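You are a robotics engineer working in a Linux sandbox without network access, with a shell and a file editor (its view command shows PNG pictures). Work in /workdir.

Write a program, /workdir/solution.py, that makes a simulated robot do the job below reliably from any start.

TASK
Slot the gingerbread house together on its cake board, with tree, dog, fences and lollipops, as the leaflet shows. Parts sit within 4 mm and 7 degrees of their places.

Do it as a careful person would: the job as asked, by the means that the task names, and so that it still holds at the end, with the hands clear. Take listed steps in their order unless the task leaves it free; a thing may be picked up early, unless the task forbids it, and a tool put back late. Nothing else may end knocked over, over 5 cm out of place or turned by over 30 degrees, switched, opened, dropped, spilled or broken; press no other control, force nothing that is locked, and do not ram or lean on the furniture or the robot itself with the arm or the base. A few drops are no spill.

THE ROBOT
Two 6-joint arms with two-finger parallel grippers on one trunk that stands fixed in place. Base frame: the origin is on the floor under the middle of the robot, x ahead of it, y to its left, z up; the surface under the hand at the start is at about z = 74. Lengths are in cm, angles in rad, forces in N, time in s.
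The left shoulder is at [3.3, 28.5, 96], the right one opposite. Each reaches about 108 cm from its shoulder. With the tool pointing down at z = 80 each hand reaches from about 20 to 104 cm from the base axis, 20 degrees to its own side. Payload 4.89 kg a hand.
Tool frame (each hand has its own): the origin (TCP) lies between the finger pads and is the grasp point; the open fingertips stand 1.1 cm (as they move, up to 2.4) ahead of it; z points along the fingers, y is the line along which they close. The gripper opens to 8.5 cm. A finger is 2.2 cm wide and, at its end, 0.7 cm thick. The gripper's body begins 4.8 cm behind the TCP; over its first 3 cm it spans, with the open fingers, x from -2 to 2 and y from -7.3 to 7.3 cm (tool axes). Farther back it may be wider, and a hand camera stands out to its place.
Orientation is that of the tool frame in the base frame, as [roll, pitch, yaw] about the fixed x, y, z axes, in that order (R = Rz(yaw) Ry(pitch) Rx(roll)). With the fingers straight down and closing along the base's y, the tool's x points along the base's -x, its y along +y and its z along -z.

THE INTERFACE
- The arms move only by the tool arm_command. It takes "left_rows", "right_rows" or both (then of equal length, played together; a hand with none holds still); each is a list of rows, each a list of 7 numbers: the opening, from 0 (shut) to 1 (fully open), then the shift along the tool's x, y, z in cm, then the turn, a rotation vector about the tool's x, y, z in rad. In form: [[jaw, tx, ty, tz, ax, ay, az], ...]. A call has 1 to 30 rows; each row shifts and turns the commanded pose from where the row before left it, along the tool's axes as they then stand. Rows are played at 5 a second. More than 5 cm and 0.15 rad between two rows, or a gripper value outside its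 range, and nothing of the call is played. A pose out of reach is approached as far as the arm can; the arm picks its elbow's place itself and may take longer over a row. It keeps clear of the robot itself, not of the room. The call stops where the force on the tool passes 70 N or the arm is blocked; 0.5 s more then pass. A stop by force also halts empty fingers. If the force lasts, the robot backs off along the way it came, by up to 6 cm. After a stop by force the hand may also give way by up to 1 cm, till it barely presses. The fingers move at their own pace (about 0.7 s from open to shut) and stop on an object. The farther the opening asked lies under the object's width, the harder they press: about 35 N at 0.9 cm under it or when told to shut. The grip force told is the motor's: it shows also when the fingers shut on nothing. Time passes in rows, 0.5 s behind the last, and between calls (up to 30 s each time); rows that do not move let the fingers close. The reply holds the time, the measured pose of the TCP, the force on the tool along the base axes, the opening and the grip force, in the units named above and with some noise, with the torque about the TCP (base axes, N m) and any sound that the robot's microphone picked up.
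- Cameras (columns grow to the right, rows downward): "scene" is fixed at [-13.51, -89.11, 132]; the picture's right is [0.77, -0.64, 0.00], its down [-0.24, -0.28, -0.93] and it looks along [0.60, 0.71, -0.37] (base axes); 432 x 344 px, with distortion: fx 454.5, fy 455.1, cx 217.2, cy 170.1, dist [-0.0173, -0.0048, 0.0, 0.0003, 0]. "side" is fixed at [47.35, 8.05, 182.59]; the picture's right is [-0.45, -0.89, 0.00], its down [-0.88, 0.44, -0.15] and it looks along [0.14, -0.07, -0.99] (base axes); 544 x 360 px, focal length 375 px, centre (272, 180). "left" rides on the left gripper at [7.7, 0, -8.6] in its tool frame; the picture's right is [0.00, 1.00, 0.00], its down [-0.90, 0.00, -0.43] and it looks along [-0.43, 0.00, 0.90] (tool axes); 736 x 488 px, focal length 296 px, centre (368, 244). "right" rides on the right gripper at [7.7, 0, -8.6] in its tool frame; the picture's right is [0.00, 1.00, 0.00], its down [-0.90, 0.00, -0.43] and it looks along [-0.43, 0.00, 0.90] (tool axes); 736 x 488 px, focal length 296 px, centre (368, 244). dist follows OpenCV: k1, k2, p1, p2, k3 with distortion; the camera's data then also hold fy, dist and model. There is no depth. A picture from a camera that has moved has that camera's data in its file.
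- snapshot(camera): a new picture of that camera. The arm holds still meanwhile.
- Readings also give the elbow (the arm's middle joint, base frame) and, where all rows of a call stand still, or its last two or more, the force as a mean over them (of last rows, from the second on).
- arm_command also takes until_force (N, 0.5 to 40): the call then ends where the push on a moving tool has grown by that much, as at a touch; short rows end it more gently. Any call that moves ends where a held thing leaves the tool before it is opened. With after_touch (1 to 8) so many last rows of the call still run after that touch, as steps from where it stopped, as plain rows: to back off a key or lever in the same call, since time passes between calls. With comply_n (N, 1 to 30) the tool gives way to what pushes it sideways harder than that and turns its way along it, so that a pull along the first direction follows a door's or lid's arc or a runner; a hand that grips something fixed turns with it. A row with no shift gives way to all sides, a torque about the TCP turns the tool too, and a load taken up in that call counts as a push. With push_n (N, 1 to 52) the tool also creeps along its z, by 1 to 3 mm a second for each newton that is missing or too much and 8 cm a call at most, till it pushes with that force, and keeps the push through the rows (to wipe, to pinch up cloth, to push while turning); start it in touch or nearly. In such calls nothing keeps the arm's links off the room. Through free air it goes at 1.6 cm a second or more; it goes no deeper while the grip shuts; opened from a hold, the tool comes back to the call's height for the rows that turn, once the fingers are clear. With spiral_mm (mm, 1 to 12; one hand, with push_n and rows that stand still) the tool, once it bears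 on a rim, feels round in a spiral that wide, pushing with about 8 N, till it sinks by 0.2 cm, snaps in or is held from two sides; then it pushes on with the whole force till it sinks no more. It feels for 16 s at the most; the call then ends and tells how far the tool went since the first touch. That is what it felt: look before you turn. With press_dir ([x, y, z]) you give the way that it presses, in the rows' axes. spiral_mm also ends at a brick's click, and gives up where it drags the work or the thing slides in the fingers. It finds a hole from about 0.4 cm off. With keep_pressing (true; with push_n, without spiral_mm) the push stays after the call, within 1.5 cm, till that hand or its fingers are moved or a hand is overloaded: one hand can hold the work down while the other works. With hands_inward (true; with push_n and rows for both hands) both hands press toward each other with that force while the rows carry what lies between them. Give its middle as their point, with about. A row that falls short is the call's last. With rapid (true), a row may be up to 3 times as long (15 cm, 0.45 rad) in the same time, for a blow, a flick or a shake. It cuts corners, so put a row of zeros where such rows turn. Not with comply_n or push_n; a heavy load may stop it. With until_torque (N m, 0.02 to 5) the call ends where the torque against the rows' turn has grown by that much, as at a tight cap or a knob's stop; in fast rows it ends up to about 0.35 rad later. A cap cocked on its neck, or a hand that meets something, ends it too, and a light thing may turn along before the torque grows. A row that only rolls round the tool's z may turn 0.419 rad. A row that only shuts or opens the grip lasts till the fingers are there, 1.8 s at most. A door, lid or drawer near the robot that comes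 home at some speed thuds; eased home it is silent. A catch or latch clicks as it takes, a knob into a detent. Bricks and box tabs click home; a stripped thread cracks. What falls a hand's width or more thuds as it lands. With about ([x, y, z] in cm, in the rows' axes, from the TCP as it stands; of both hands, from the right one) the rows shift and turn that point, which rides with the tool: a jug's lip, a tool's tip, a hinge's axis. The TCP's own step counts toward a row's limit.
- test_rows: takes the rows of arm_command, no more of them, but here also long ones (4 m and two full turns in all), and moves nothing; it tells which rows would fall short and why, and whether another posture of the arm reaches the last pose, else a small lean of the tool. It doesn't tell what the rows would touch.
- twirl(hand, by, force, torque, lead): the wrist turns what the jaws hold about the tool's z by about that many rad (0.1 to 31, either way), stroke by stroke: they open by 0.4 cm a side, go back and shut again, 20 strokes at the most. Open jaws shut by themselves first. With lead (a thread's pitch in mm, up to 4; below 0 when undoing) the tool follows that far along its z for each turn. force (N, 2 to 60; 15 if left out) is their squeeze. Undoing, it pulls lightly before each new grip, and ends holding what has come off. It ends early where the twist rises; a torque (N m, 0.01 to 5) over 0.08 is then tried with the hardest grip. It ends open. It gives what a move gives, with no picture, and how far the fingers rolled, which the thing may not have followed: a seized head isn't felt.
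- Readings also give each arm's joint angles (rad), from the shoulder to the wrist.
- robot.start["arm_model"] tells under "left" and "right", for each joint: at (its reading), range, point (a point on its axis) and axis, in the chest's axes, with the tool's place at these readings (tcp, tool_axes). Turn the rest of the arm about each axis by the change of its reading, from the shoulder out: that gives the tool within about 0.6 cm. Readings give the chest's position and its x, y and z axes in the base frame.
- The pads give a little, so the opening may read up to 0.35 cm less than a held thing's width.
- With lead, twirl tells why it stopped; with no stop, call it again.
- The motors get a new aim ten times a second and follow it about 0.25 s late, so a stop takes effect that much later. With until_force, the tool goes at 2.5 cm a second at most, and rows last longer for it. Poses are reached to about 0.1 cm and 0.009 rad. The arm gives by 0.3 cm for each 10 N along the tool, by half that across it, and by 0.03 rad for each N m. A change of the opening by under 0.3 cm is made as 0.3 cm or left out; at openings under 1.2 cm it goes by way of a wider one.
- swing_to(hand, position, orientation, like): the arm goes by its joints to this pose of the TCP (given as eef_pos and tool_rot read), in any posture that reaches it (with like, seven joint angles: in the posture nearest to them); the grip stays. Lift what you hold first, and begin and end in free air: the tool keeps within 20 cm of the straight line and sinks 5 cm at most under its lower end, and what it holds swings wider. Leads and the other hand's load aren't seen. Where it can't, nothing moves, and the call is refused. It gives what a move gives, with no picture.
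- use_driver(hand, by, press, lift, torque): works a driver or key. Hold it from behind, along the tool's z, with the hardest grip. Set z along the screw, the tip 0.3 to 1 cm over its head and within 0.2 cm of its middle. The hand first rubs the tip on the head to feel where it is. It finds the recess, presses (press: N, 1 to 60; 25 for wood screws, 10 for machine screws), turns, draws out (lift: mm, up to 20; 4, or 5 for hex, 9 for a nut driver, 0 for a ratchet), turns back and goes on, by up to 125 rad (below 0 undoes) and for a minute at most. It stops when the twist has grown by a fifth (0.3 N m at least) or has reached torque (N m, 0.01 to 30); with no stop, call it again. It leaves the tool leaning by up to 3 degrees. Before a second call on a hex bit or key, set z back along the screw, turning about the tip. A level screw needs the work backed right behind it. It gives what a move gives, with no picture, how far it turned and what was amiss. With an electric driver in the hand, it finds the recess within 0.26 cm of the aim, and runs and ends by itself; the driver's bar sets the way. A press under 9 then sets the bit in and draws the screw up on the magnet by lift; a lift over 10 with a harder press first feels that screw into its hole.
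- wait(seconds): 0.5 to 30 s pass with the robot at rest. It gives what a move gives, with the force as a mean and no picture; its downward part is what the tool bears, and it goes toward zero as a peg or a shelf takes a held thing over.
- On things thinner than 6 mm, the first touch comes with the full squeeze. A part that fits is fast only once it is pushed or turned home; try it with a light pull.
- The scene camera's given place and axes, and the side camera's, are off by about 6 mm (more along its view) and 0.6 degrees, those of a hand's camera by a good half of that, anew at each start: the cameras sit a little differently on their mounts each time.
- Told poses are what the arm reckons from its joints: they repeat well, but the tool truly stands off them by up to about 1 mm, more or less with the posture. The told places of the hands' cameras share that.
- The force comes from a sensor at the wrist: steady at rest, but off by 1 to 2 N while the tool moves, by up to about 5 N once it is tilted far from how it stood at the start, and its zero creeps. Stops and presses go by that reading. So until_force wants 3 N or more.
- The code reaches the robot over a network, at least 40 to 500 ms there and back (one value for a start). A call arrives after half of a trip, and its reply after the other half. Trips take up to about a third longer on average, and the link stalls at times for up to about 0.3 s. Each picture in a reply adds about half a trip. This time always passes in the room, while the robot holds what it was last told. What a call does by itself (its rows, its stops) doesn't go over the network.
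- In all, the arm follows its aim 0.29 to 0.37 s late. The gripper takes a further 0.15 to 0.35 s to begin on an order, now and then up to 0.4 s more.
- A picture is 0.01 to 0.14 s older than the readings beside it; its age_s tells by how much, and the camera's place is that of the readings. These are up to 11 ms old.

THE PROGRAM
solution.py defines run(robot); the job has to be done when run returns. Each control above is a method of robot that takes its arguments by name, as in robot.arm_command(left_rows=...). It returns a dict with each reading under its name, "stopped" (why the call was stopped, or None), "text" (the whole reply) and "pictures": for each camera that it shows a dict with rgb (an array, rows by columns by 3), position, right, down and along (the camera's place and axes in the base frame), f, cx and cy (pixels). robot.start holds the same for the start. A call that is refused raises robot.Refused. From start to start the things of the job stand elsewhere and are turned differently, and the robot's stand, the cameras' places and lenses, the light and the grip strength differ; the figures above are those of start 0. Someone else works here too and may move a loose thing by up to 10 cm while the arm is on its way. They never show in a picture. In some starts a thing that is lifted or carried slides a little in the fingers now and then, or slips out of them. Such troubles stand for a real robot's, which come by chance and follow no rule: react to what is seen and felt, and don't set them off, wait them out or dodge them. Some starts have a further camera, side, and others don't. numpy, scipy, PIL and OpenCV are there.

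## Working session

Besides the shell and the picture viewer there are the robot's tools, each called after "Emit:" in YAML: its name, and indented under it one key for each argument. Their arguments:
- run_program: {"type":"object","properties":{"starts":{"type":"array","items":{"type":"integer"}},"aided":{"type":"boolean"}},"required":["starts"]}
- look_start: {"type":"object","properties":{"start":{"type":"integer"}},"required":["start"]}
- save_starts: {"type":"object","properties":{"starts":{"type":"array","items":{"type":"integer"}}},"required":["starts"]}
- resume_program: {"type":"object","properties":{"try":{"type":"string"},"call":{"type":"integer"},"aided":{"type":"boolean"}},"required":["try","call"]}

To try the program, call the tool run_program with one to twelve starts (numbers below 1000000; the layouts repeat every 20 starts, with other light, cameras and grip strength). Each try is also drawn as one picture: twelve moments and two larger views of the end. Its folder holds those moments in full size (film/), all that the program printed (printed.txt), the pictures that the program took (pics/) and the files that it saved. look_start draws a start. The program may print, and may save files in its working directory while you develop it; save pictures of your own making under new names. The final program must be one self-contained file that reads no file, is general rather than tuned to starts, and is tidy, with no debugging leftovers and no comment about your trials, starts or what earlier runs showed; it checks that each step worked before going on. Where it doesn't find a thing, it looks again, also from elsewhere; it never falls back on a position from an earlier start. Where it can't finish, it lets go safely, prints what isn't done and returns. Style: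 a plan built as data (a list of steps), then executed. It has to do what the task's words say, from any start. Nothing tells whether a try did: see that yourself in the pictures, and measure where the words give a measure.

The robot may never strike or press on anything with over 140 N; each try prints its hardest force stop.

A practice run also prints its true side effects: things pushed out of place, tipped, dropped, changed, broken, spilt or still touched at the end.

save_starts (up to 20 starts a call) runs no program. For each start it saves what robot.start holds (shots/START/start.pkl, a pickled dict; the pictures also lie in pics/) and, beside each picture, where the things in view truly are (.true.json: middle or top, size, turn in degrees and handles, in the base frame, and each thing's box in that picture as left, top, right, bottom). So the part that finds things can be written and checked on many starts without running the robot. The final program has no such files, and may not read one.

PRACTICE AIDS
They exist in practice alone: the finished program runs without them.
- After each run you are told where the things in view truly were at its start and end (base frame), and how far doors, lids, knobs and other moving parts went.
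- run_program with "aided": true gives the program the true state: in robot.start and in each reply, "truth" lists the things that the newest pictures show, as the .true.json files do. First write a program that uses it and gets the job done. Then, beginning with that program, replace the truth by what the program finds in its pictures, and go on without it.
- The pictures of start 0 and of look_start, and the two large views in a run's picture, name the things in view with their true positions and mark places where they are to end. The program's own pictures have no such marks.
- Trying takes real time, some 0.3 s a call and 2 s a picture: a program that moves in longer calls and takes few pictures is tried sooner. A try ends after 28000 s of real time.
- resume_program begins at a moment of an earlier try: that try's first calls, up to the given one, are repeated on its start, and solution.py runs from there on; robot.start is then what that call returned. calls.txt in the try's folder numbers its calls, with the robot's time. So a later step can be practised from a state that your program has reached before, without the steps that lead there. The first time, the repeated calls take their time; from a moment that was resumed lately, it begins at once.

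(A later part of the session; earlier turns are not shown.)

```bash
cd /workdir && cat src/b_models.py src/g_planner.py devrun.py
```

```text
# ------------------------------------------------- the kit and the gripper

TABLE = 74.0
THICK = 0.7
SLOT_DEPTH = 1.4
BOARD_TOP = 2.6
RACK_TOP = 2.0
RACK_DEPTH = 1.5
PITCH = 35 * DEG


def plate(*rings, tone="biscuit"):
    """A biscuit standing on the middle of its lower edge, its faces toward +y and -y."""
    return Solid([Prism(rings, -THICK / 2, THICK / 2, tone, UPRIGHT)], 0.3)


GABLE = plate(mirrored([(7.0, 0), (7.2, 0.3), (7.2, 8.16), (6.2, 8.86), (6.0, 8.4), (6.0, 5.0), (5.2, 5.0),
                        (5.2, 9.1), (5.05, 9.66), (4.1, 10.33), (4.58, 11.05), (4.56, 11.45), (4.02, 11.83),
                        (3.65, 11.72), (3.12, 11.02), (0, 13.2)]))
WALL = plate(mirrored([(0, 0), (3.4, 0), (3.6, 0.5), (3.6, 3.5), (4.4, 3.5), (4.4, 0.5), (4.6, 0), (5.7, 0),
                       (5.7, 7.0)]))
FORKED_HALF = plate(mirrored([(3.0, 0), (3.2, 0.3), (3.2, 2.2), (2.1, 4.0), (2.65, 4.0), (1.45, 6.4), (1.95, 6.4),
                              (1.0, 8.4), (0.6, 8.4), (0.4, 7.9), (0.4, 5.2)]), tone="fir")
POINTED_HALF = plate(mirrored([(0, 3.8), (0.4, 3.8), (0.4, 0.5), (0.6, 0), (3.2, 0), (3.2, 0.7), (2.1, 2.5),
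                               (2.65, 2.5), (1.45, 4.9), (1.95, 4.9), (0.75, 7.0), (1.2, 7.0), (0, 9.4)]), tone="fir")
DOG = plate([(-2.6, 0), (2.6, 0), (2.8, 0.3), (2.8, 1.6), (2.0, 1.6), (2.1, 3.8), (3.0, 5.1), (2.6, 5.3), (1.7, 4.4),
             (-0.8, 4.4), (-0.95, 5.6), (-1.3, 6.7), (-1.9, 6.0), (-3.4, 5.3), (-3.3, 4.6), (-2.2, 4.4), (-2.0, 1.6),
             (-2.8, 1.6), (-2.8, 0.3)], box(-1.1, 1.1, 1.6, 2.8))
FENCE = plate(mirrored([(2.6, 0), (2.8, 0.3), (2.8, 3.6), (1.93, 4.5), (0.96, 3.6), (0, 4.5)]))
ROOF = Solid([Prism([clipped(8.6, 12.8, 0.15), centred(0, 4, 1.3, 1.0), centred(0, -4, 1.3, 1.0)],
                    0, THICK, "biscuit"),
              Prism([circle(0, 0, 1.0)], THICK, 1.9), Prism([circle(0, 0, 0.7)], 1.9, 2.6)], 0.4)
STICK = Solid([Prism([circle(0, 0, 0.7)], -5.5, 5.5, "mint", UPRIGHT)])
LOLLIPOP_HEAD = 5.9


def lollipop(tone):
    """A lollipop standing on its tip, its faces toward +y and -y."""
    return Solid([Prism([circle(0, LOLLIPOP_HEAD, 1.5, 32)], -0.5, 0.5, tone, UPRIGHT),
                  Prism([circle(0, 0, 0.3)], 0.1, 4.45, "white")], 0.25)


HOUSE_X, FRONT_Y, BACK_Y = 6.0, -1.2, 6.8
BOARD_SLOTS = [(HOUSE_X, FRONT_Y, 14.5), (HOUSE_X, BACK_Y, 14.5), (-10.5, 5.2, 6.5), (-7.5, -2.2, 5.7),
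               (-11.8, -8.2, 5.7), (-5.0, -8.2, 5.7)]
BOARD_HOLES = [(1.6, -7.8), (10.4, -7.8)]
BOARD_SWEETS = [(HOUSE_X, -4.4), (HOUSE_X, -6.8), (HOUSE_X, -9.2)]
BOARD = Solid([Prism([clipped(32, 21, 0.3)] + [centred(x, y, length, 0.75) for x, y, length in BOARD_SLOTS]
                     + [circle(x, y, 0.35, 12) for x, y in BOARD_HOLES], -SLOT_DEPTH, 0, "white", creases=True),
               Prism([clipped(32.6, 21.6, 0.3)], -BOARD_TOP, -SLOT_DEPTH)]
              + [Prism([circle(x, y, 0.9, 8)], 0, 0.2) for x, y in BOARD_SWEETS], 0.5)


def rack(rows, holes=()):
    rings = [centred(0, 0, 17, 20)] + [centred(0, y, 15.1, 0.82) for y in rows] + [circle(*h, 0.35, 12) for h in holes]
    return Solid([Prism(rings, -RACK_DEPTH, 0, "wood", creases=True),
                  Prism([centred(0, 0, 17, 20)], -RACK_TOP, -RACK_DEPTH)], 0.6)


HOUSE_ROWS, GARDEN_ROWS = (-7.5, -2.5, 2.5, 7.5), (-8.0, -4.0, 0.0, 4.0)
HOUSE_RACK = rack(HOUSE_ROWS)
GARDEN_RACK = rack(GARDEN_ROWS, [(-4, 8), (4, 8)])

LEAFLET = Solid([Prism([[(0, 0), (19.3, 0), (16.0, 26.5), (14.5, 26.5)]], -21, 21, None, UPRIGHT)], 0.7)
SHEET = Solid([Prism([box(0, 18, -21, 21)], -0.1, 0, "paper", turn(-61.3 * DEG * Y)[:3, :3])], 1.0)

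FULL_OPENING = 8.5


def fingertip(opening):
    """How far the fingertips stand ahead of the TCP."""
    return np.sqrt(33.05 - (opening / 2 - 0.55) ** 2) - 3.33


def link(a, b, radius):
    a, b = np.array(a), np.array(b)
    along = unit(b - a) * radius
    across = np.array([-along[1], along[0]])
    return [a - along / 2 + across, a - along, a - along / 2 - across,
            b + along / 2 - across, b + along, b + along / 2 + across]


@functools.lru_cache(None)
def _gripper(opening, margin, filled):
    y, tip = opening / 2, fingertip(opening)
    pivot, outer = np.array([y + 0.77, tip - 4.45]), np.array([y + 2.57, tip - 5.1])
    swing = np.arctan2(3.7, 4.4) - np.arctan2(pivot[0] - 1.32, pivot[1] + 7.76)
    knee = np.array([3.06, -8.36]) + 3.17 * np.array([np.cos(swing - 0.12), np.sin(swing - 0.12)])
    finger = [(box(y, y + 0.7 + margin, tip - 3.8, tip + margin), 1.1),
              ([(y + 0.6, tip - 0.6), (y + 1.1 + margin, tip - 0.6), (y + 1.5 + margin, tip - 1.3),
                (y + 1.6 + margin, tip - 3.6), (y + 3.0 + margin, tip - 4.7), (y + 0.6, tip - 5.0)], 0.75),
              (link(pivot, (1.32, -7.76), 0.65 + margin), 1.95),
              (link(outer, knee, 0.6 + margin), 1.35),
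              (link(knee, (3.06, -8.36), 0.65 + margin), 0.9)]
    prisms = [Prism([np.array(ring) * (side, 1)], -half - margin, half + margin, None, SIDEWAYS)
              for ring, half in finger for side in (1, -1)]
    prisms += [Prism([centred(0, 0, 6.0 + 2 * margin, 7.5)], -9.5, -6.5 + margin),
               Prism([circle(0, 0, 3.9, 12)], -20, -9.5)]
    if not margin:
        prisms += [Prism([box(6.3, 10.6, -2.2, 2.2)], -12.6, -7.9), Prism([box(3, 7, -1, 1)], -13.5, -10.5)]
    if filled:
        prisms += [Prism([centred(0, 0, 2.2, opening + 1)], -6.5, fingertip(0))]
    return Solid(prisms, 0.8)


def gripper(opening, margin=0.0, filled=False):
    """The gripper in its tool frame.

    With a margin it is widened and lacks its camera; filled, it takes in what the fingers sweep as they shut.
    """
    return _gripper(round(float(np.clip(opening, 0, FULL_OPENING)) * 5) / 5, margin, filled)


# ----------------------------------------------------- choosing the grips

HAND_OVER_COST = 5.0
RELAY_COST = 2.0
LIFT = 2.5 * Z


@dataclass(eq=False)
class Step:
    """A step of the leaflet: a part, its seat on the board, and how far from there and which way it first touches."""
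    part: str
    seat: np.ndarray
    entry: float
    way: tuple = (0, 0, 1)


@dataclass(eq=False)
class Stance:
    """A hand on a part.  If the part rests at a place, `lift` takes it clear of there."""
    hand: str
    grip: Grip
    cost: float = 0.0
    place: np.ndarray = None
    lift: np.ndarray = None
    crowding: float = None
    opening: float = None

    @property
    def tool(self):
        return self.place @ self.grip.tool


def tightness(room, least):
    """What it costs to work with so little room."""
    return np.inf if room < least else 4 * max(0.6 - room, 0)


def hand_overs(chain):
    return [(a, b) for a, b in zip(chain, chain[1:]) if a.hand != b.hand and len(chain) < 4]


class Planner:
    """Chooses the hands and grips that take a part from where it is to its seat."""

    def __init__(self, scene):
        self.scene, self.rig = scene, scene.rig
        self.failures = []

    def stances(self, grips, places, lift, hands=HANDS):
        """The stances within reach, cheapest first.  Those like one that has failed cost more."""
        options = []
        for grip, place in itertools.product(grips, places):
            tool = place @ grip.tool
            for hand in hands if tool[2, 2] < -0.3 else ():
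                strain = self.rig.arms[hand].strain(tool, tool @ BACK, shift(lift) @ tool)
                if strain < np.inf:
                    strain += sum(1.5 for failed in self.failures if failed.hand == hand
                                  and max(np.divide(gap(failed.tool, tool), (3, 0.3))) < 1)
                    options.append(Stance(hand, grip, grip.cost + strain + 3 * (1 + tool[2, 2]), place, lift))
        return sorted(options, key=lambda stance: stance.cost)

    def crowding(self, part, stance):
        """What it costs that the hand has little room at a stance, on its way there and with the part lifted."""
        if stance.place is not None and stance.crowding is None:
            grip, tool, options = stance.grip, stance.tool, []
            for opening, cost in ((grip.opening, 0), (grip.pinch.width + 0.6, 1.0)):
                sweep = [(between(tool, tool @ BACK, share), opening) for share in (0, 0.4, 1)]
                sweep += [(shift(share * stance.lift) @ tool, grip.pinch.width) for share in (0, 0.4, 1)]
                room = 0.6
                for place, width in sweep:
                    room = min(room, self.rig.hand_room(place, gripper(width), (), [part], 0.6)) if room > 0 else room
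                fits = room > 0 and clearance(gripper(opening), grip.tool, part.solid, np.eye(4), 0.3) > 0.05
                options.append((cost + tightness(room, 0.04) if fits else np.inf, opening))
                if options[0][0] < 1 or room < -0.35:
                    break
            stance.crowding, stance.opening = min(options)
            if stance.crowding < np.inf and self.rig.arm_room(stance.hand, self.rig.arms[stance.hand].posture(tool)) < 1:
                stance.crowding = np.inf
        return stance.crowding or 0.0

    def way_out(self, part):
        """The least lift that takes a part at rest clear of what is around it."""
        up = part.pose[:3, 2] if part.pose[2, 2] > 0.75 and part.kind is not STICK_KIND else Z
        for height in (2.5, 4, 6, 9):
            lifted = shift(height * up) @ part.pose
            if all(clearance(part.solid, lifted, body.solid, body.pose, 0.6) > 0.5
                   for body in self.rig.bodies if body.hand is None and body is not part):
                return height * up
        return 4 * up

    def way_in(self, step):
        return self.scene.board.pose[:3, :3] @ step.way

    def chain(self, part, step):
        """The cost and the stances of the best way from where a part is to its seat.

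        Of two or three stances, the part is handed over where the hand changes.
        Of four, it is laid on the table at the second and taken up at the third.
        """
        grips = part.kind.grips
        if part.hand:
            starts, grips = [Stance(part.hand, part.grip)], [part.grip] + grips
        else:
            starts = self.stances(grips, [part.pose], self.way_out(part))
        seats = [self.scene.board.pose @ step.seat @ twist for twist in part.kind.alike]
        ends = self.stances([grip for grip in grips if grip.firm], seats, (step.entry + 1) * self.way_in(step))
        chains = [(a, b) for a in starts for b in ends if a.hand == b.hand and a.grip is b.grip]
        best = self.cheapest(part, chains, (np.inf, None))
        if best[0] > HAND_OVER_COST + min((a.cost for a in starts), default=0) + min((b.cost for b in ends), default=0):
            starts, ends = self.roomy(part, starts), self.roomy(part, [b for b in ends if b.grip is not part.grip])
            if part.kind.loose:
                best = self.cheapest(part, self.relays(part, starts, ends), best)
            if best[1] is None or not part.kind.loose:
                best = self.cheapest(part, [(a, b) for a in starts for b in ends if a.hand != b.hand], best)
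            if best[1] is None:
                middles = [grip for grip in part.kind.grips if grip.firm][::len(part.kind.grips) // 100 + 1]
                best = self.cheapest(part, [(a, Stance(other(a.hand), grip, grip.cost), b) for a in starts[:8]
                                            for b in ends[:8] if a.hand == b.hand for grip in middles], best)
        return best

    def roomy(self, part, stances):
        """The cheapest stances of each hand that have room."""
        chosen = []
        for stance in stances:
            if sum(s.hand == stance.hand for s in chosen) < 40 and self.crowding(part, stance) < np.inf:
                chosen.append(stance)
        return chosen

    def cheapest(self, part, chains, best):
        def least_cost(chain):
            return (sum(stance.cost for stance in chain) + HAND_OVER_COST * len(hand_overs(chain))
                    + RELAY_COST * (len(chain) == 4))

        for chain in sorted(chains, key=least_cost):
            cost = least_cost(chain)
            if cost >= best[0]:
                break
            for stance in chain:
                cost += self.crowding(part, stance) if cost < best[0] else 0
            for a, b in hand_overs(chain):
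                cost += grips_clash(a.grip, b.grip) if cost < best[0] else 0
            if cost < best[0] and all(self.meeting(part, a, b) is not None for a, b in hand_overs(chain)):
                best = cost, chain
        return best

    def relays(self, part, starts, ends):
        """Chains that lay the part on a bare spot of the table and take it up again in another grip."""
        def few(stances):
            ranked = sorted(stances, key=lambda stance: stance.cost + (stance.crowding or 0))
            return [stance for hand in HANDS for stance in [s for s in ranked if s.hand == hand][:8]]

        def legs(stances, place):
            pairs = [(a, b) for a in stances for b in self.stances([a.grip], [place], LIFT, [a.hand])]
            return sorted(pairs, key=lambda pair: pair[0].cost + pair[1].cost)[:3]

        starts, ends, chains = few(starts), few(ends), []
        ups = sorted(part.kind.lying, key=lambda up: -up @ self.rig.where(part)[2, :3])[:2]
        for (point, risk), up, yaw in itertools.product(self.open_spots(part, 8), ups, YAWS[::3]):
            lying = yaw @ inverse(axes(X if abs(up[1]) > 0.5 else Y, up))
            place = arranged(part.solid, lying[None], point * (1, 1, 0))[0]
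            takes = legs(ends, place)
            if takes and self.rig.hand_room(shift(LIFT) @ place, part.solid, (), [part], 1.6) > 1.5:
                chains += [(a, replace(down, cost=down.cost + risk), taken, b)
                           for a, down in legs(starts, place) for b, taken in takes]
        return chains

    def meeting(self, part, giver, taker):
        """A pose of the part at which one hand can take it from the other, low over bare table if it may be."""
        rig, grips = self.rig, {giver.hand: giver.grip, taker.hand: taker.grip}
        left, right = (grips[hand].tool for hand in HANDS)
        middle = axes(right[:3, 2] - left[:3, 2], -(left + right)[:3, 2], (left + right)[:3, 3] / 2)
        options = []
        for (point, risk), height, yaw, lean in itertools.product(self.open_spots(part, 12), (10, 15, 21, 27),
                                                                  (0, 25, -25), (0, -25)):
            place = shift(point + height * Z) @ turn(yaw * DEG * Z) @ turn(lean * DEG * Y) @ inverse(middle)
            strains = [rig.arms[hand].strain(place @ grip.tool, place @ grip.tool @ BACK) for hand, grip in grips.items()]
            options.append((risk + 0.1 * height + sum(strains), place))
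        for cost, place in sorted(options, key=lambda option: option[0])[:60]:
            if cost == np.inf:
                break
            postures = {hand: rig.arms[hand].posture(place @ grip.tool) for hand, grip in grips.items()}
            if rig.links_room("left", postures["left"], postures["right"])[0] > ROOM and all(
                    rig.arm_room(hand, postures[hand]) > 2
                    and rig.hand_room(place @ grip.tool, gripper(grip.opening), [(part.solid, inverse(grip.tool))],
                                      [part], ROOM + 0.5) > ROOM + 0.4 for hand, grip in grips.items()):
                return place
        return None

    def open_spots(self, part, count):
        """Points of the table, well apart, each with a measure of how near it is to other things or to the edge."""
        points = np.array([(x, y, TABLE) for x in range(36, 91, 3) for y in range(-45, 46, 3)], float)
        room = np.min([body.solid.distance(carry(inverse(body.pose), points + 0.5 * Z), 12).clip(0, 12)
                       for body in self.rig.bodies if body.hand is None and body is not part], 0)
        risks = 0.2 * (12 - room) + 0.4 * np.array([max(10 - self.scene.inland(point), 0) for point in points])
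        spots = []
        for k in np.argsort(risks + 0.03 * np.linalg.norm(points[:, :2] - (52, 0), axis=1)):
            if len(spots) < count and all(np.linalg.norm(points[k] - point) > 7 for point, _ in spots):
                spots.append((points[k], risks[k]))
        return spots


@functools.lru_cache(None)
def grips_clash(first, second):
    """What it costs to have one hand at each of two grips of a part."""
    if not -0.8 < first.tool[:3, 2] @ second.tool[:3, 2] < 0.6:
        return np.inf
    return tightness(min(clearance(gripper(first.opening), first.tool @ a, gripper(second.opening), second.tool @ b, 0.7)
                         for a, b in ((np.eye(4), np.eye(4)), (BACK, np.eye(4)), (np.eye(4), BACK))), 0.25)
import pickle as _pk, time as _tm, re as _re, traceback as _tb
np.set_printoptions(precision=2,suppress=True,linewidth=200)
_LOG=[]; _S=dict(calls=0,depth=0,rig=None,builder=None); _F=open('trace.txt','w')
def _t(*a): print(f"[{_S['calls']}]"+' '*_S['depth'],*a,file=_F,flush=True)
def _d(a,b):
    s=to_step(inverse(a)@b); return f"{s[:3].round(2)}{np.degrees(s[3:]).round(1)}".replace('  ',' ')
def _desc(s): return f"{s.hand[0]}{'' if s.place is None else '/%d'%np.degrees(np.arccos(-s.tool[2,2].clip(-1,1)))}:w{s.grip.pinch.width}:{s.cost:.1f}+{s.crowding or 0:.1f}"
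class _Robot:
    def __init__(s,r): s.r=r; s.start=r.start; s.Refused=r.Refused
    def snapshot(s,**k): _S['calls']+=1; return s.r.snapshot(**k)
    def arm_command(s,**k):
        _S['calls']+=1; r=s.r.arm_command(**k); h='left' if 'left_rows' in k else 'right'
        o={a:b for a,b in k.items() if 'rows' not in a and a!='press_dir'}
        extra=[l for l in r['text'].split('\n') if l.strip() and not _re.match(r'(time|left_|right_|chest|truth)',l)]
        if r['stopped'] or any('ound' in l or 'heard' in l for l in extra):
            _t('cmd',h,o,'pos',np.array(r[h+'_eef_pos']),'F',np.array(r[h+'_contact_force']),'w',r[h+'_grip_width'],'|',(r['stopped'] or '')[:60],'|',' '.join(extra)[:260] if 'push_n' in o or not r['stopped'] or 'ound' in r['text'] else '')
        _S['last']=r; return r
_oldview=Rig.view
def _view(self,hand,picture=None):
    v=_oldview(self,hand,picture); sc=_S['builder'].scene
    _LOG.append(dict(hand=hand,call=_S['calls'] if picture is None else 0,f=v.focal,tools=v.tools,openings=v.openings,mount=v.mount.pose.copy(),nominal=self.nominal[hand],gains=v.mount.gains,time=self.reading['time'],
        bodies=[(k,b.name,b.pose.copy(),b.hand,b in self.bodies) for k,b in enumerate([sc.board,sc.leaflet]+sc.racks+sc.parts) if b.pose is not None],truth=self.reading.get('truth')))
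    v.number=len(_LOG)-1
    return v
Rig.view=_view
_oldfit=fit
def fit(views,free,*a,**k):
    first={b:b.pose for b in free}; m=_oldfit(views,free,*a,**k)
    _t('fit',[v.number for v in views] if len(views)<7 else len(views),*[f"{b.name} {m[b].found}/{m[b].expected}={m[b].share:.2f} {_d(first[b],b.pose)}" for b in free])
    return m
def _wrap(cls,name,before=None,after=None):
    old=getattr(cls,name)
    def new(s,*a,**k):
        _t(name,*(before(s,*a,**k) if before else ())); _S['depth']+=1
        try: r=old(s,*a,**k)
        except Trouble as e: _t('TROUBLE',e); raise
        finally: _S['depth']-=1
        if after: _t(' ->',*after(s,r,*a,**k))
        return r
    setattr(cls,name,new)
def _truth(rig,body):
    key={'wall':'gingerbread wall','dog':'gingerbread dog','fence':'gingerbread fence'}.get(body.name,body.name)
    T=[t for t in rig.reading.get('truth') or [] if t['name']==key]
    if not T or body.pose is None: return ()
    m=carry(rig.where(body),body.solid.middle); t=min(T,key=lambda t:np.linalg.norm(m-t['centre']))
    return 'vs truth',(m-t['centre']).round(2),'tilt',t['tilt']
_n=lambda s,*a,**k:[x.name for x in a if isinstance(x,Body)]+[x for x in a if isinstance(x,str)]
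_wrap(Builder,'carry_out',lambda s,st:(st.part,'t=%.0f cpu=%.0f'%(s.rig.reading['time'],_tm.process_time())))
_wrap(Builder,'stances',None,lambda s,r,*a:map(_desc,r))
_wrap(Builder,'grasp',_n,lambda s,r,h,*a:('width',s.rig.opening(h),'grip',s.rig.grip_force(h),s.rig.force(h)))
_wrap(Builder,'lay_down',_n,lambda s,r,*a:(r,)); _wrap(Builder,'set_in',_n,lambda s,r,*a:(r,))
_wrap(Builder,'hand_over',_n)
_oldlower=Builder.lower
def _lower(s,part,step,goal):
    rig=s.rig; seat=goal@part.pose; notes=[]; play=rig.play; hand=part.hand; f0=rig.force(hand)
    def spy(h,poses,*a,**k):
        r=play(h,poses,*a,**k)
        if k.get('rest'):
            st=to_step(inverse(seat)@rig.where(part)); f=(rig.force(h)-f0)@seat[:3,:3]
            notes.append(f"    {st[0]:5.2f} {st[1]:5.2f} {st[2]:5.2f} rot {np.degrees(st[3:]).round(2)} F {f.round(1)} g {rig.grip_force(h)}")
        return r
    rig.play=spy; _t('lower',part.name)
    try: return _oldlower(s,part,step,goal)
    finally: del rig.play; print('\n'.join(notes),file=_F,flush=True)
Builder.lower=_lower
_wrap(Builder,'is_seated',_n,lambda s,r,v,p:(r,*_truth(s.rig,p)))
_wrap(Builder,'inspect'); _wrap(Builder,'recover')
_wrap(Scene,'locate',_n,lambda s,r,p:(p.middle,*_truth(s.rig,p)))
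_wrap(Scene,'hunt',_n); _wrap(Scene,'find_holder',_n,lambda s,r,v,b:(r,)); _wrap(Scene,'find_part',_n,lambda s,r,v,p:(r,*_truth(s.rig,p)))
_wrap(Scene,'has_moved',_n,lambda s,r,*a:(r,))
_wrap(Scene,'gauge',_n,lambda s,r,v,p,**k:_truth(s.rig,p))
_wrap(Scene,'survey',None,lambda s,r:('leaflet',None if s.leaflet.pose is None else (s.leaflet.middle,np.degrees(to_step(s.leaflet.pose)[5])),*_truth(s.rig,s.leaflet),[_d(s.rig.nominal[h],s.rig.mounts[h].pose) for h in HANDS]))
_init=Builder.__init__
def _newinit(s,robot,plan): _S['builder']=s; _init(s,robot,plan)
Builder.__init__=_newinit
_run=run
def run(robot):
    try: _run(_Robot(robot))
    except Exception: _t(_tb.format_exc()); raise
    finally: _t('end cpu',_tm.process_time()); _pk.dump(_LOG,open('log.pkl','wb'))
```

View /workdir/runs/018_start0/film.png

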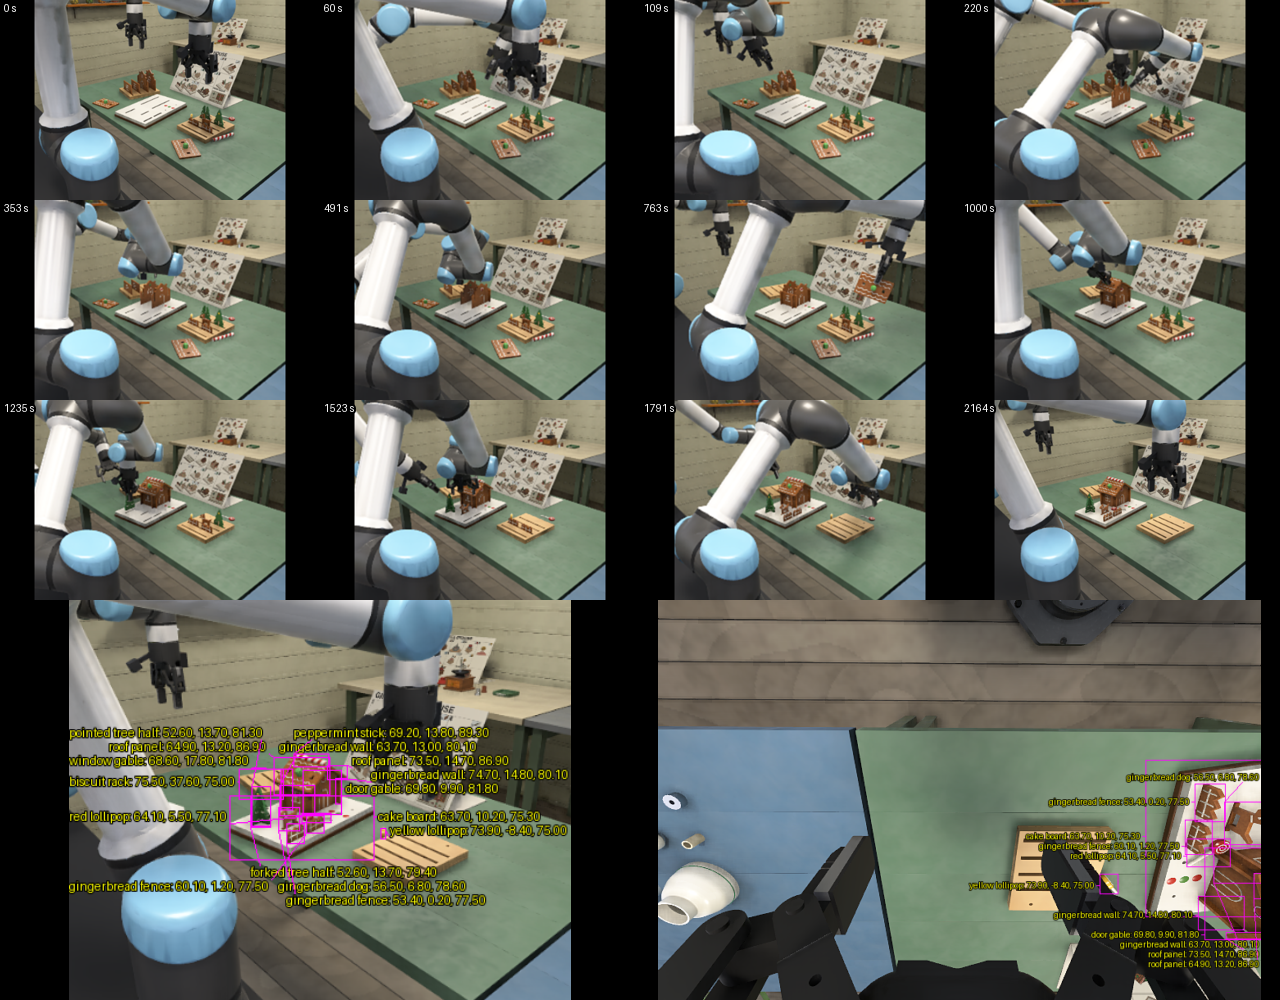

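```bash
cd /workdir && grep -n "carry_out\|TROUBLE\|is_seated\|-> True vs\|-> False vs\|-> None vs" runs/018_start0/trace.txt | cut -c1-160 | sed -n 1,120p
```

```text
16:[48]   -> True vs truth [ 0.05 -0.02 -0.14] tilt 0
19:[48]   -> True vs truth [ 0.06  0.07 -0.14] tilt 0
22:[48]   -> True vs truth [ 0.02  0.02 -0.15] tilt 0
25:[48]   -> True vs truth [ 0.01  0.07 -0.16] tilt 0
28:[48]   -> True vs truth [-0.    0.03 -0.12] tilt 0
31:[48]   -> True vs truth [ 0.    0.03 -0.  ] tilt 0
35:[48]   -> True vs truth [-0.01  0.03  0.01] tilt 0
38:[48]   -> True vs truth [-0.01  0.03 -0.04] tilt 0
41:[48]   -> True vs truth [-0.01  0.06 -0.03] tilt 0
59:[48]   -> True vs truth [ 0.08  0.1  -0.03] tilt 0
69:[48]   -> True vs truth [-0.02  0.01 -0.02] tilt 0
79:[48]   -> True vs truth [0.01 0.01 0.07] tilt 90
85:[48]   -> True vs truth [ 0.01 -0.01  0.03] tilt 78
99:[48]   -> True vs truth [ 0.03 -0.04  0.03] tilt 9
101:[48] carry_out door gable t=124 cpu=58
142:[96]  is_seated door gable
144:[96]   -> True vs truth [ 0.06  0.1  -0.03] tilt 0
145:[96] carry_out window gable t=251 cpu=62
186:[143]  is_seated window gable
188:[143]   -> True vs truth [ 0.06  0.1  -0.05] tilt 0
189:[143] carry_out wall t=354 cpu=66
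251:[205]  is_seated wall
253:[205]   -> True vs truth [ 0.15  0.12 -0.04] tilt 0
254:[205] carry_out wall t=483 cpu=72
316:[282]  is_seated wall
318:[282]   -> True vs truth [-0.01 -0.   -0.03] tilt 0
319:[282] carry_out roof panel t=664 cpu=79
424:[347]  is_seated roof panel
426:[347]   -> True vs truth [ 0.02  0.1  -0.  ] tilt 35
427:[347] carry_out roof panel t=834 cpu=91
516:[395]   TROUBLE the roof panel hasn't gone home
602:[441]  is_seated roof panel
604:[441]   -> True vs truth [ 0.03  0.02 -0.08] tilt 35
605:[441] carry_out peppermint stick t=1053 cpu=104
641:[485]  is_seated peppermint stick
643:[485]   -> True vs truth [0.04 0.05 0.04] tilt 9
644:[485] carry_out forked tree half t=1175 cpu=118
685:[535]  is_seated forked tree half
687:[535]   -> True vs truth [-0.05  0.04 -0.06] tilt 0
688:[535] carry_out pointed tree half t=1294 cpu=127
745:[594]  is_seated pointed tree half
747:[594]   -> True vs truth [-0.08 -0.08 -0.04] tilt 0
748:[594] carry_out dog t=1426 cpu=135
788:[640]  is_seated dog
790:[640]   -> True vs truth [ 0.02 -0.02 -0.09] tilt 0
791:[640] carry_out fence t=1532 cpu=141
832:[689]  is_seated fence
834:[689]   -> True vs truth [ 0.03  0.07 -0.09] tilt 0
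835:[689] carry_out fence t=1658 cpu=152
876:[736]  is_seated fence
878:[736]   -> True vs truth [ 0.04  0.05 -0.1 ] tilt 0
879:[736] carry_out red lollipop t=1769 cpu=160
890:[740]   TROUBLE no grip takes the red lollipop to its seat
992:[793]   TROUBLE the red lollipop hasn't gone home
1055:[846]    TROUBLE the red lollipop can't be made out in the fingers
1056:[847]   TROUBLE the red lollipop can't be made out in the fingers
1079:[860]     -> True vs truth [-0.16  3.13 -0.75] tilt 90
1088:[866]   TROUBLE no grip takes the red lollipop to its seat
1100:[870]   TROUBLE no grip takes the red lollipop to its seat
1112:[874]   TROUBLE no grip takes the red lollipop to its seat
1124:[878]   TROUBLE no grip takes the red lollipop to its seat
1136:[882]   TROUBLE no grip takes the red lollipop to its seat
1138:[882]  TROUBLE the red lollipop can't be set in
```

```bash
cd /workdir && cat src/c_vision.py
```

```text
# --------------------------------------------------------------- pictures

# For each tone, boxes of hue (degrees), saturation and brightness as a multiple of the table's.
WHITE = ((-99, 399), (-1, 0.11), (0.85, 9))
TONES = {
    "biscuit": [((14, 31), (0.15, 2), (0.1, 9))],
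    "wood": [((31, 64), (0.27, 0.64), (0.35, 9))],
    "fir": [((76, 140), (0.30, 2), (0.1, 1.6))],
    "white": [WHITE],
    "red": [((-30, 13), (0.22, 2), (0.2, 9))],
    "yellow": [((41, 66), (0.36, 2), (0.5, 9))],
    "mint": [WHITE, ((-30, 16), (0.05, 2), (0.3, 9))],
    "paper": [((-99, 399), (-1, 0.10), (0.6, 9)), ((0, 80), (-1, 0.16), (0.8, 9))],
    "table": [((92, 155), (0.11, 0.29), (0.25, 1.7))],
}
SOFTNESS = np.float32([2.5, 0.035, 0.15])
TABLE_COLOUR = np.float32([0.866, 1.07, 0.882])
CONTRASTS = np.float32([[1, 0, 0.12], [-1, -0.7, 0.22], [0, 0.7, 0.06]])
GAMMA = 2.2


def shades(colours):
    """Hue, saturation and brightness of balanced colours."""
    result = cv2.cvtColor(np.float32(colours).reshape(1, -1, 3), cv2.COLOR_RGB2HSV).reshape(colours.shape)
    result[..., 0] = (result[..., 0] + 60) % 360 - 60
    return result


def likeness(shade, tone):
    """How well shades match a tone, from 0 to 1."""
    within = [(np.minimum(shade - low, high - shade) / SOFTNESS).min(-1)
              for low, high in np.float32(TONES[tone]).transpose(0, 2, 1)]
    return np.clip(0.5 + np.max(within, 0) / 2, 0, 1)


@dataclass(eq=False)
class Mount:
    """Where a camera sits in its tool frame, by how much that may be off, and its colour gains."""
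    pose: np.ndarray
    margin: float = 0.9
    gains: np.ndarray = None

    def balance(self, pictures):
        """Sets the gains so that the green table in these pictures gets its own colour."""
        colours = np.vstack([np.float32(rgb[::4, ::4]).reshape(-1, 3) for rgb in pictures])
        hue, saturation, brightness = shades(colours).T
        green = (np.abs(hue - 125) < 45) & (np.abs(saturation - 0.2) < 0.1) & (brightness > 60)
        self.gains = TABLE_COLOUR / (np.median(colours[green], 0) if green.any() else 130 * TABLE_COLOUR)


class View:
    """One picture of a hand camera, with the state of both hands at that moment."""

    def __init__(self, hand, picture, tools, openings, mount):
        self.hand, self.tools, self.openings, self.mount = hand, tools, openings, mount
        self.focal, self.centre = picture["f"], np.array([picture["cx"], picture["cy"]]) - 0.5
        self.rgb = np.asarray(picture["rgb"])
        self.size = np.array(self.rgb.shape[1::-1])
        self.error = np.eye(4)

    def light(self):
        """The picture in linear light, balanced and a little smoothed."""
        return cv2.GaussianBlur(np.float32((self.rgb + 1.0) * self.mount.gains) ** GAMMA, (0, 0), 0.6)

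    def shade(self):
        return shades(self.light ** (1 / GAMMA))

    @property
    def camera(self):
        return self.tools[self.hand] @ self.error @ self.mount.pose

    def where(self, body):
        """The body's pose in the base frame when the picture was taken."""
        if body.hand is None:
            return body.pose
        return self.tools[body.hand] @ (self.error if body.hand == self.hand else np.eye(4)) @ body.pose

    def pixels(self, seen):
        """Pixels of points that are given in the camera's frame."""
        return seen[..., :2] / np.maximum(seen[..., 2:], 1e-3) * self.focal + self.centre

    def project(self, points):
        return self.pixels(carry(inverse(self.camera), points))

    def rays(self, pixels):
        flat = (np.asarray(pixels, float) - self.centre) / self.focal
        return np.concatenate([flat, np.ones_like(flat[..., :1])], -1) @ self.camera[:3, :3].T

    def on_level(self, pixels, height):
        rays, eye = self.rays(pixels), self.camera[:3, 3]
        return eye + rays * (height - eye[2]) / np.minimum(rays[..., 2:], -1e-3)

    def framed(self, pixels, border=3):
        return ((pixels > border) & (pixels < self.size - 1 - border)).all(-1)

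    def grippers(self):
        return [Body(gripper(self.openings[hand], self.mount.margin if hand == self.hand else 0.25), np.eye(4),
                     hand=hand) for hand in self.tools]

    def cast(self, rays, bodies):
        """For each ray from the camera, its run to the first body that it meets and the tone there."""
        run, tones = np.full(len(rays), np.inf), np.full(len(rays), "table", "U8")
        directions = unit(rays)
        for body in bodies:
            into = inverse(self.where(body))
            eye, local = carry(into, self.camera[:3, 3]), rays @ into[:3, :3].T
            ahead = body.solid.middle - eye
            beside = ahead @ ahead - np.maximum(directions @ into[:3, :3].T @ ahead, 0) ** 2
            near = np.flatnonzero(beside < body.solid.radius ** 2 + 0.5)
            for prism in body.solid.prisms if len(near) else ():
                hits = prism.first_hit(eye, local[near])
                closer = hits < run[near]
                run[near[closer]], tones[near[closer]] = hits[closer], prism.tone or ""
        return run, tones


def sample(image, pixels, border=cv2.BORDER_REPLICATE):
    return cv2.remap(image, pixels.astype(np.float32), None, cv2.INTER_LINEAR, borderMode=border)


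def visible_edges(view, body, others):
    """Indices of the body's edge points that the view should show against another tone."""
    solid = body.solid
    into_camera = inverse(view.camera) @ view.where(body)
    points, first, second = solid.edges[:, :3], solid.edges[:, 6:9], solid.edges[:, 9:12]
    to_eye = unit(inverse(into_camera)[:3, 3] - points)
    a, b = (first * to_eye).sum(1), (second * to_eye).sum(1)
    crease = solid.edges[:, 12] > 0
    seen = carry(into_camera, points)
    index = np.flatnonzero(np.where(crease, a > 0.15, (a > 0) != (b > 0)) & (seen[:, 2] > 2)
                           & view.framed(view.pixels(seen), 5))
    if not len(index):
        return index
    blockers = [other for other in others if other is not body] + view.grippers()
    pixels, normals, lengths = edge_pixels(view, body, index)
    depth = seen[index, 2]
    lifted = carry(view.where(body), points[index] + 0.04 * (first[index] + second[index]))
    own_run, _ = view.cast(lifted - view.camera[:3, 3], [body])
    run, tones = view.cast(view.rays(np.vstack([pixels - 2 * normals, pixels + 2.5 * normals])), blockers)
    behind_run, behind = view.cast(view.rays(pixels + 2.5 * normals), [body])
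    (inner_run, outer_run), outer = run.reshape(2, -1), tones[len(index):]
    outer = np.where(behind_run < outer_run, behind, outer)
    clear = (own_run > 1) & (np.minimum(inner_run, outer_run) > depth - 0.25) & (lengths > 0.25)
    return index[clear & (crease[index] | (outer != solid.tones[index]))]


def edge_pixels(view, body, index):
    """Pixels of edge points, the outward normals there and how much the edges are foreshortened."""
    edges = body.solid.edges[index]
    into_camera = inverse(view.camera) @ view.where(body)
    seen = carry(into_camera, edges[:, :3])
    pixels = view.pixels(seen)
    along = view.pixels(carry(into_camera, edges[:, :3] + 0.01 * edges[:, 3:6])) - pixels
    outward = edges[:, 9:12] + edges[:, 6:9] * (edges[:, 12:] == 0)
    out = view.pixels(carry(into_camera, edges[:, :3] + 0.01 * outward)) - pixels
    normals = unit(along[:, ::-1] * (1, -1))
    normals *= np.where((normals * out).sum(1) < 0, -1, 1)[:, None]
    return pixels, normals, np.linalg.norm(along, axis=1) * seen[:, 2] / (0.01 * view.focal)


def find_edges(view, pixels, normals, tones, creases, reach):
    """Searches along the normals for where each tone ends.  Returns the offsets and their strengths."""
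    offsets = np.arange(-reach - 3, reach + 3.01, 0.5)
    light = sample(view.light, pixels[:, None] + offsets[:, None] * normals[:, None])
    colours = light ** (1 / GAMMA)
    inner = shades((colours[:, :-12] + 2 * colours[:, 2:-10]) / 3)
    outer = shades((colours[:, 12:] + 2 * colours[:, 10:-2]) / 3)
    change = np.log((colours[:, 3:-9] + 0.03) / (colours[:, 9:-3] + 0.03)) @ CONTRASTS
    strength = np.linalg.norm(change, axis=2)
    score = np.tanh(strength / 0.25)
    for tone in np.unique(tones):
        rows = tones == tone
        darker = np.clip(np.log(inner[rows, :, 2] / outer[rows, :, 2]) / 0.25, 0, 1)
        score[rows] *= likeness(inner[rows], tone)
        score[rows] *= np.maximum(1 - likeness(outer[rows], tone), darker * creases[rows, None])
    best = np.argmax(score * (1 + 0.3 * strength.clip(0, 1)) * (1 - 0.4 * (offsets[6:-6] / reach) ** 2), 1)
    rows = np.arange(len(pixels))
    centre = best + 6
    direction = light[rows, centre - 4] - light[rows, centre + 4]
    window = light[rows[:, None], centre[:, None] + np.arange(-6, 7)]
    profile = (window * direction[:, None]).sum(2)
    slope = np.maximum(profile[:, :-2] - profile[:, 2:], 0)
    peak = np.argmax(slope[:, 2:-2], 1) + 2
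    slope = np.maximum(slope - 0.4 * slope[rows, peak][:, None], 0) * (np.abs(np.arange(11) - peak[:, None]) <= 3)
    middle = (slope * (np.arange(11) - 5)).sum(1) / np.maximum(slope.sum(1), 1e-9)
    return offsets[centre] + middle / 2, score[rows, best]


@dataclass
class Match:
    """How many of a body's edge points should show, and how many of them were found in place."""
    expected: int = 0
    found: int = 0

    @property
    def share(self):
        return self.found / max(self.expected, 1)


def fit(views, free, others=(), reaches=(8, 4, 2), loose_views=None, mounts=None):
    """Moves bodies until their edges lie on those in the pictures.

    `free` maps each body to the doubt of its pose, `loose_views` does so for the
    hands' poses in the views and `mounts` for the cameras in the hands.  Returns
    a Match for each body.
    """
    unknowns = ([(body, "pose", weights) for body, weights in free.items()]
                + [(view, "error", weights) for view, weights in (loose_views or {}).items()]
                + [(mount, "pose", weights) for mount, weights in (mounts or {}).items()])
    columns = {id(owner): slice(6 * k, 6 * k + 6) for k, (owner, _, _) in enumerate(unknowns)}
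    first = [getattr(owner, name) for owner, name, _ in unknowns]
    prior = block_diag(*[weights for _, _, weights in unknowns])
    bodies = list(free) + [body for body in others if body not in free]
    matches = {}
    for reach in reaches:
        found = []
        matches = {body: Match() for body in free}
        for view, body in itertools.product(views, free):
            index = visible_edges(view, body, bodies)
            if len(index):
                pixels, normals, _ = edge_pixels(view, body, index)
                offsets, scores = find_edges(view, pixels, normals, body.solid.tones[index],
                                             body.solid.edges[index, 12] > 0, reach)
                good = scores > 0.2
                matches[body].expected += len(index)
                found.append((view, body, body.solid.edges[index[good], :3],
                              (pixels + offsets[:, None] * normals)[good], normals[good], scores[good]))
        for scale in (reach, reach / 2, max(reach / 4, 0.5), max(reach / 4, 0.5)):
            matrix = prior.copy()
            vector = -prior @ np.concatenate([to_step(inverse(start) @ getattr(owner, name))
                                              for start, (owner, name, _) in zip(first, unknowns)])
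            for match in matches.values():
                match.found = 0
            for view, body, points, targets, normals, scores in found:
                residuals, jacobian = _linearise(view, body, points, targets, normals, columns, len(prior))
                weights = scores / (1 + (residuals / scale) ** 2) ** 2
                matrix += jacobian.T @ (jacobian * weights[:, None])
                vector -= jacobian.T @ (residuals * weights)
                matches[body].found += int((np.abs(residuals) < 1.2).sum())
            step = np.linalg.solve(matrix, vector)
            for owner, name, _ in unknowns:
                setattr(owner, name, getattr(owner, name) @ from_step(step[columns[id(owner)]]))
    return matches


def _linearise(view, body, points, targets, normals, columns, count):
    into_camera = inverse(view.camera) @ view.where(body)
    seen = carry(into_camera, points)
    residuals = ((view.pixels(seen) - targets) * normals).sum(1)
    slope = np.c_[normals, -(normals * seen[:, :2]).sum(1) / seen[:, 2]] * view.focal / seen[:, 2:]
    jacobian = np.zeros((len(points), count))

    def enter(owner, frame, sign):
        if id(owner) in columns:
            local = slope @ frame[:3, :3]
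            jacobian[:, columns[id(owner)]] = sign * np.c_[local, np.cross(carry(inverse(frame), seen), local)]

    enter(body, into_camera, 1)
    enter(view.mount, np.eye(4), -1)
    if body.hand != view.hand:
        enter(view, inverse(view.mount.pose), -1)
    return residuals, jacobian


class Clues:
    """What a view shows of some tones beyond what the known bodies and the table account for."""
    STEP = 4

    def __init__(self, view, known, tones):
        self.view, self.into = view, inverse(view.camera)
        columns, rows = view.size // self.STEP
        grid = np.stack(np.meshgrid(np.arange(columns), np.arange(rows)), -1).reshape(-1, 2)
        run, expected = view.cast(view.rays((grid + 0.5) * self.STEP - 0.5), list(known) + view.grippers())
        self.depth = np.float32(np.minimum(run, 999).reshape(rows, columns))
        shade = cv2.resize(view.shade, None, fx=0.5, fy=0.5, interpolation=cv2.INTER_NEAREST_EXACT)

        def region(tone, growth=1):
            mask = cv2.dilate(np.uint8(expected == tone).reshape(rows, columns), np.ones((growth, growth)))
            return cv2.resize(mask, shade.shape[1::-1], interpolation=cv2.INTER_NEAREST)

        usual = sum(region(tone) * likeness(shade, tone) for tone in np.unique(expected) if tone)
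        self.maps = {tone: np.float32((likeness(shade, tone) - usual) * (1 - (region(tone, 3) | region("", 3))))
                     for tone in tones}

    def at(self, points, tone):
        """For rows of points, from 1 where the tone shows there to -1 where the view passes through, and if in sight."""
        seen = carry(self.into, points)
        pixels = self.view.pixels(seen)
        in_sight = (sample(self.depth, (pixels + 0.5) / self.STEP - 0.5) > seen[..., 2] - 1) & self.view.framed(pixels, 0)
        return sample(self.maps[tone], (pixels - 1) / 2) * in_sight, in_sight


def evidence(clues, points, tone):
    """What the views that have these points in sight say of the tone there, on the whole."""
    values, sights = np.sum([clue.at(points, tone) for clue in clues], 0)
    return values / (sights + 2)


def support(clues, solid, poses):
    """The area that the solid accounts for in a mean view that has it in sight, at each of these poses."""
    total, views = np.zeros((2, len(poses)))
    for prism, clue in itertools.product(solid.shown, clues):
        points = prism.filling @ poses[:, :3, :3].transpose(0, 2, 1) + poses[:, None, :3, 3]
        directions = np.einsum("ni,nij->nj", unit(points[:, 0] - clue.view.camera[:3, 3]), poses[:, :3, :3])
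        values, sights = clue.at(points, prism.tone)
        total += prism.seen_area(directions) * values.mean(1)
        views += sights.mean(1) / len(solid.shown)
    return total / (views + 2)


def arranged(solid, rotations, middles):
    """Poses with these rotations that have the solid's middle at these points, or clear of the table."""
    poses = rotations.copy()
    poses[:, :3, 3] = middles - poses[:, :3, :3] @ solid.middle
    poses[:, 2, 3] = np.maximum(poses[:, 2, 3], TABLE - (poses[:, 2, :3] @ solid.skin.T).min(1))
    return poses


def polish(clues, solid, start, spread):
    """Searches about a pose, so far along and about the base's axes, for the one with the most support."""
    random, best, area = np.random.default_rng(0), start, 0
    for scale in (1, 1, 0.6, 0.4, 0.25, 0.15):
        steps = random.normal(size=(120, 6)) * spread * scale
        steps[0] = 0
        poses = arranged(solid, turns(steps[:, 3:]) @ best, carry(best, solid.middle) + steps[:, :3])
        areas = support(clues, solid, poses)
        best, area = poses[areas.argmax()], areas.max()
    return area, best


YAWS = turns(np.arange(36)[:, None] * 10 * DEG * Z)
ANY_TURN = np.concatenate([YAWS @ turn(angle * DEG * axis) for angle, axis in ((0, X), (90, X), (-90, X), (90, Y))]
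                          + [turns(Rotation.random(1200, 0).as_rotvec())])
CELL = 0.6
GRID = np.stack(np.meshgrid(np.arange(20, 135, CELL), np.arange(-70, 70, CELL), [TABLE], indexing="ij"), -1)[:, :, 0]


def table_outline(views):
    """The corners of the table's top, as far as the views show it."""
    bare = [sample(likeness(view.shade, "table"), view.project(GRID), cv2.BORDER_CONSTANT) > 0.6 for view in views]
    _, labels, sizes, _ = cv2.connectedComponentsWithStats(cv2.erode(np.uint8(np.any(bare, 0)), np.ones((3, 3))))
    large = 1 + np.flatnonzero(sizes[1:, cv2.CC_STAT_AREA] > 400)
    return cv2.convexHull(np.float32(GRID[np.isin(labels, large), :2])) if len(large) else None


def search(clues, solid, table, level=False):
    """The likeliest poses of a solid over the table, best first; a level one stands upright on the table."""
    prism, random = solid.shown[0], np.random.default_rng(0)
    heights = [prism.filling[:, 2].mean() - solid.skin[:, 2].min()] if level else [0.6, 1.6, 2.8, 4.2, 6, 9, 13]
    size = np.sqrt(prism.seen_area(np.eye(3)).max())
    top = cv2.fillConvexPoly(np.zeros(GRID.shape[:2]), np.int32((table - GRID[0, 0, :2])[..., ::-1] / CELL), 1)
    votes = np.array([cv2.GaussianBlur(evidence(clues, GRID + height * Z, prism.tone).clip(0, 1) * top,
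                                       (0, 0), size / CELL / 3) for height in heights])
    rotations = np.tile(YAWS, (20, 1, 1)) if level else ANY_TURN
    reach = 0.1 * size + 0.3
    spread = np.array((reach, reach, 0, 0, 0, 0.08) if level else (reach, reach, 0.5, 0.12, 0.12, 0.12))
    found = []
    while len(found) < 12 and votes.max() > 0.03:
        layer, row, column = np.unravel_index(votes.argmax(), votes.shape)
        votes[:, np.linalg.norm(GRID - GRID[row, column], axis=2) < 0.8 * size + 1] = 0
        middles = (GRID[row, column] + heights[layer] * Z + rotations[:, :3, :3] @ (solid.middle - prism.filling.mean(0))
                   + level * random.normal(size=(len(rotations), 3)) * spread[:3])
        poses = arranged(solid, rotations, middles * (1, 1, not level))
        found += [polish(clues, solid, poses[index], spread) for index in np.argsort(-support(clues, solid, poses))[:4]]
    found.sort(key=lambda item: -item[0])
    return [place for area, place in found[:8] if area > 0.5 * abs(found[0][0])]
```

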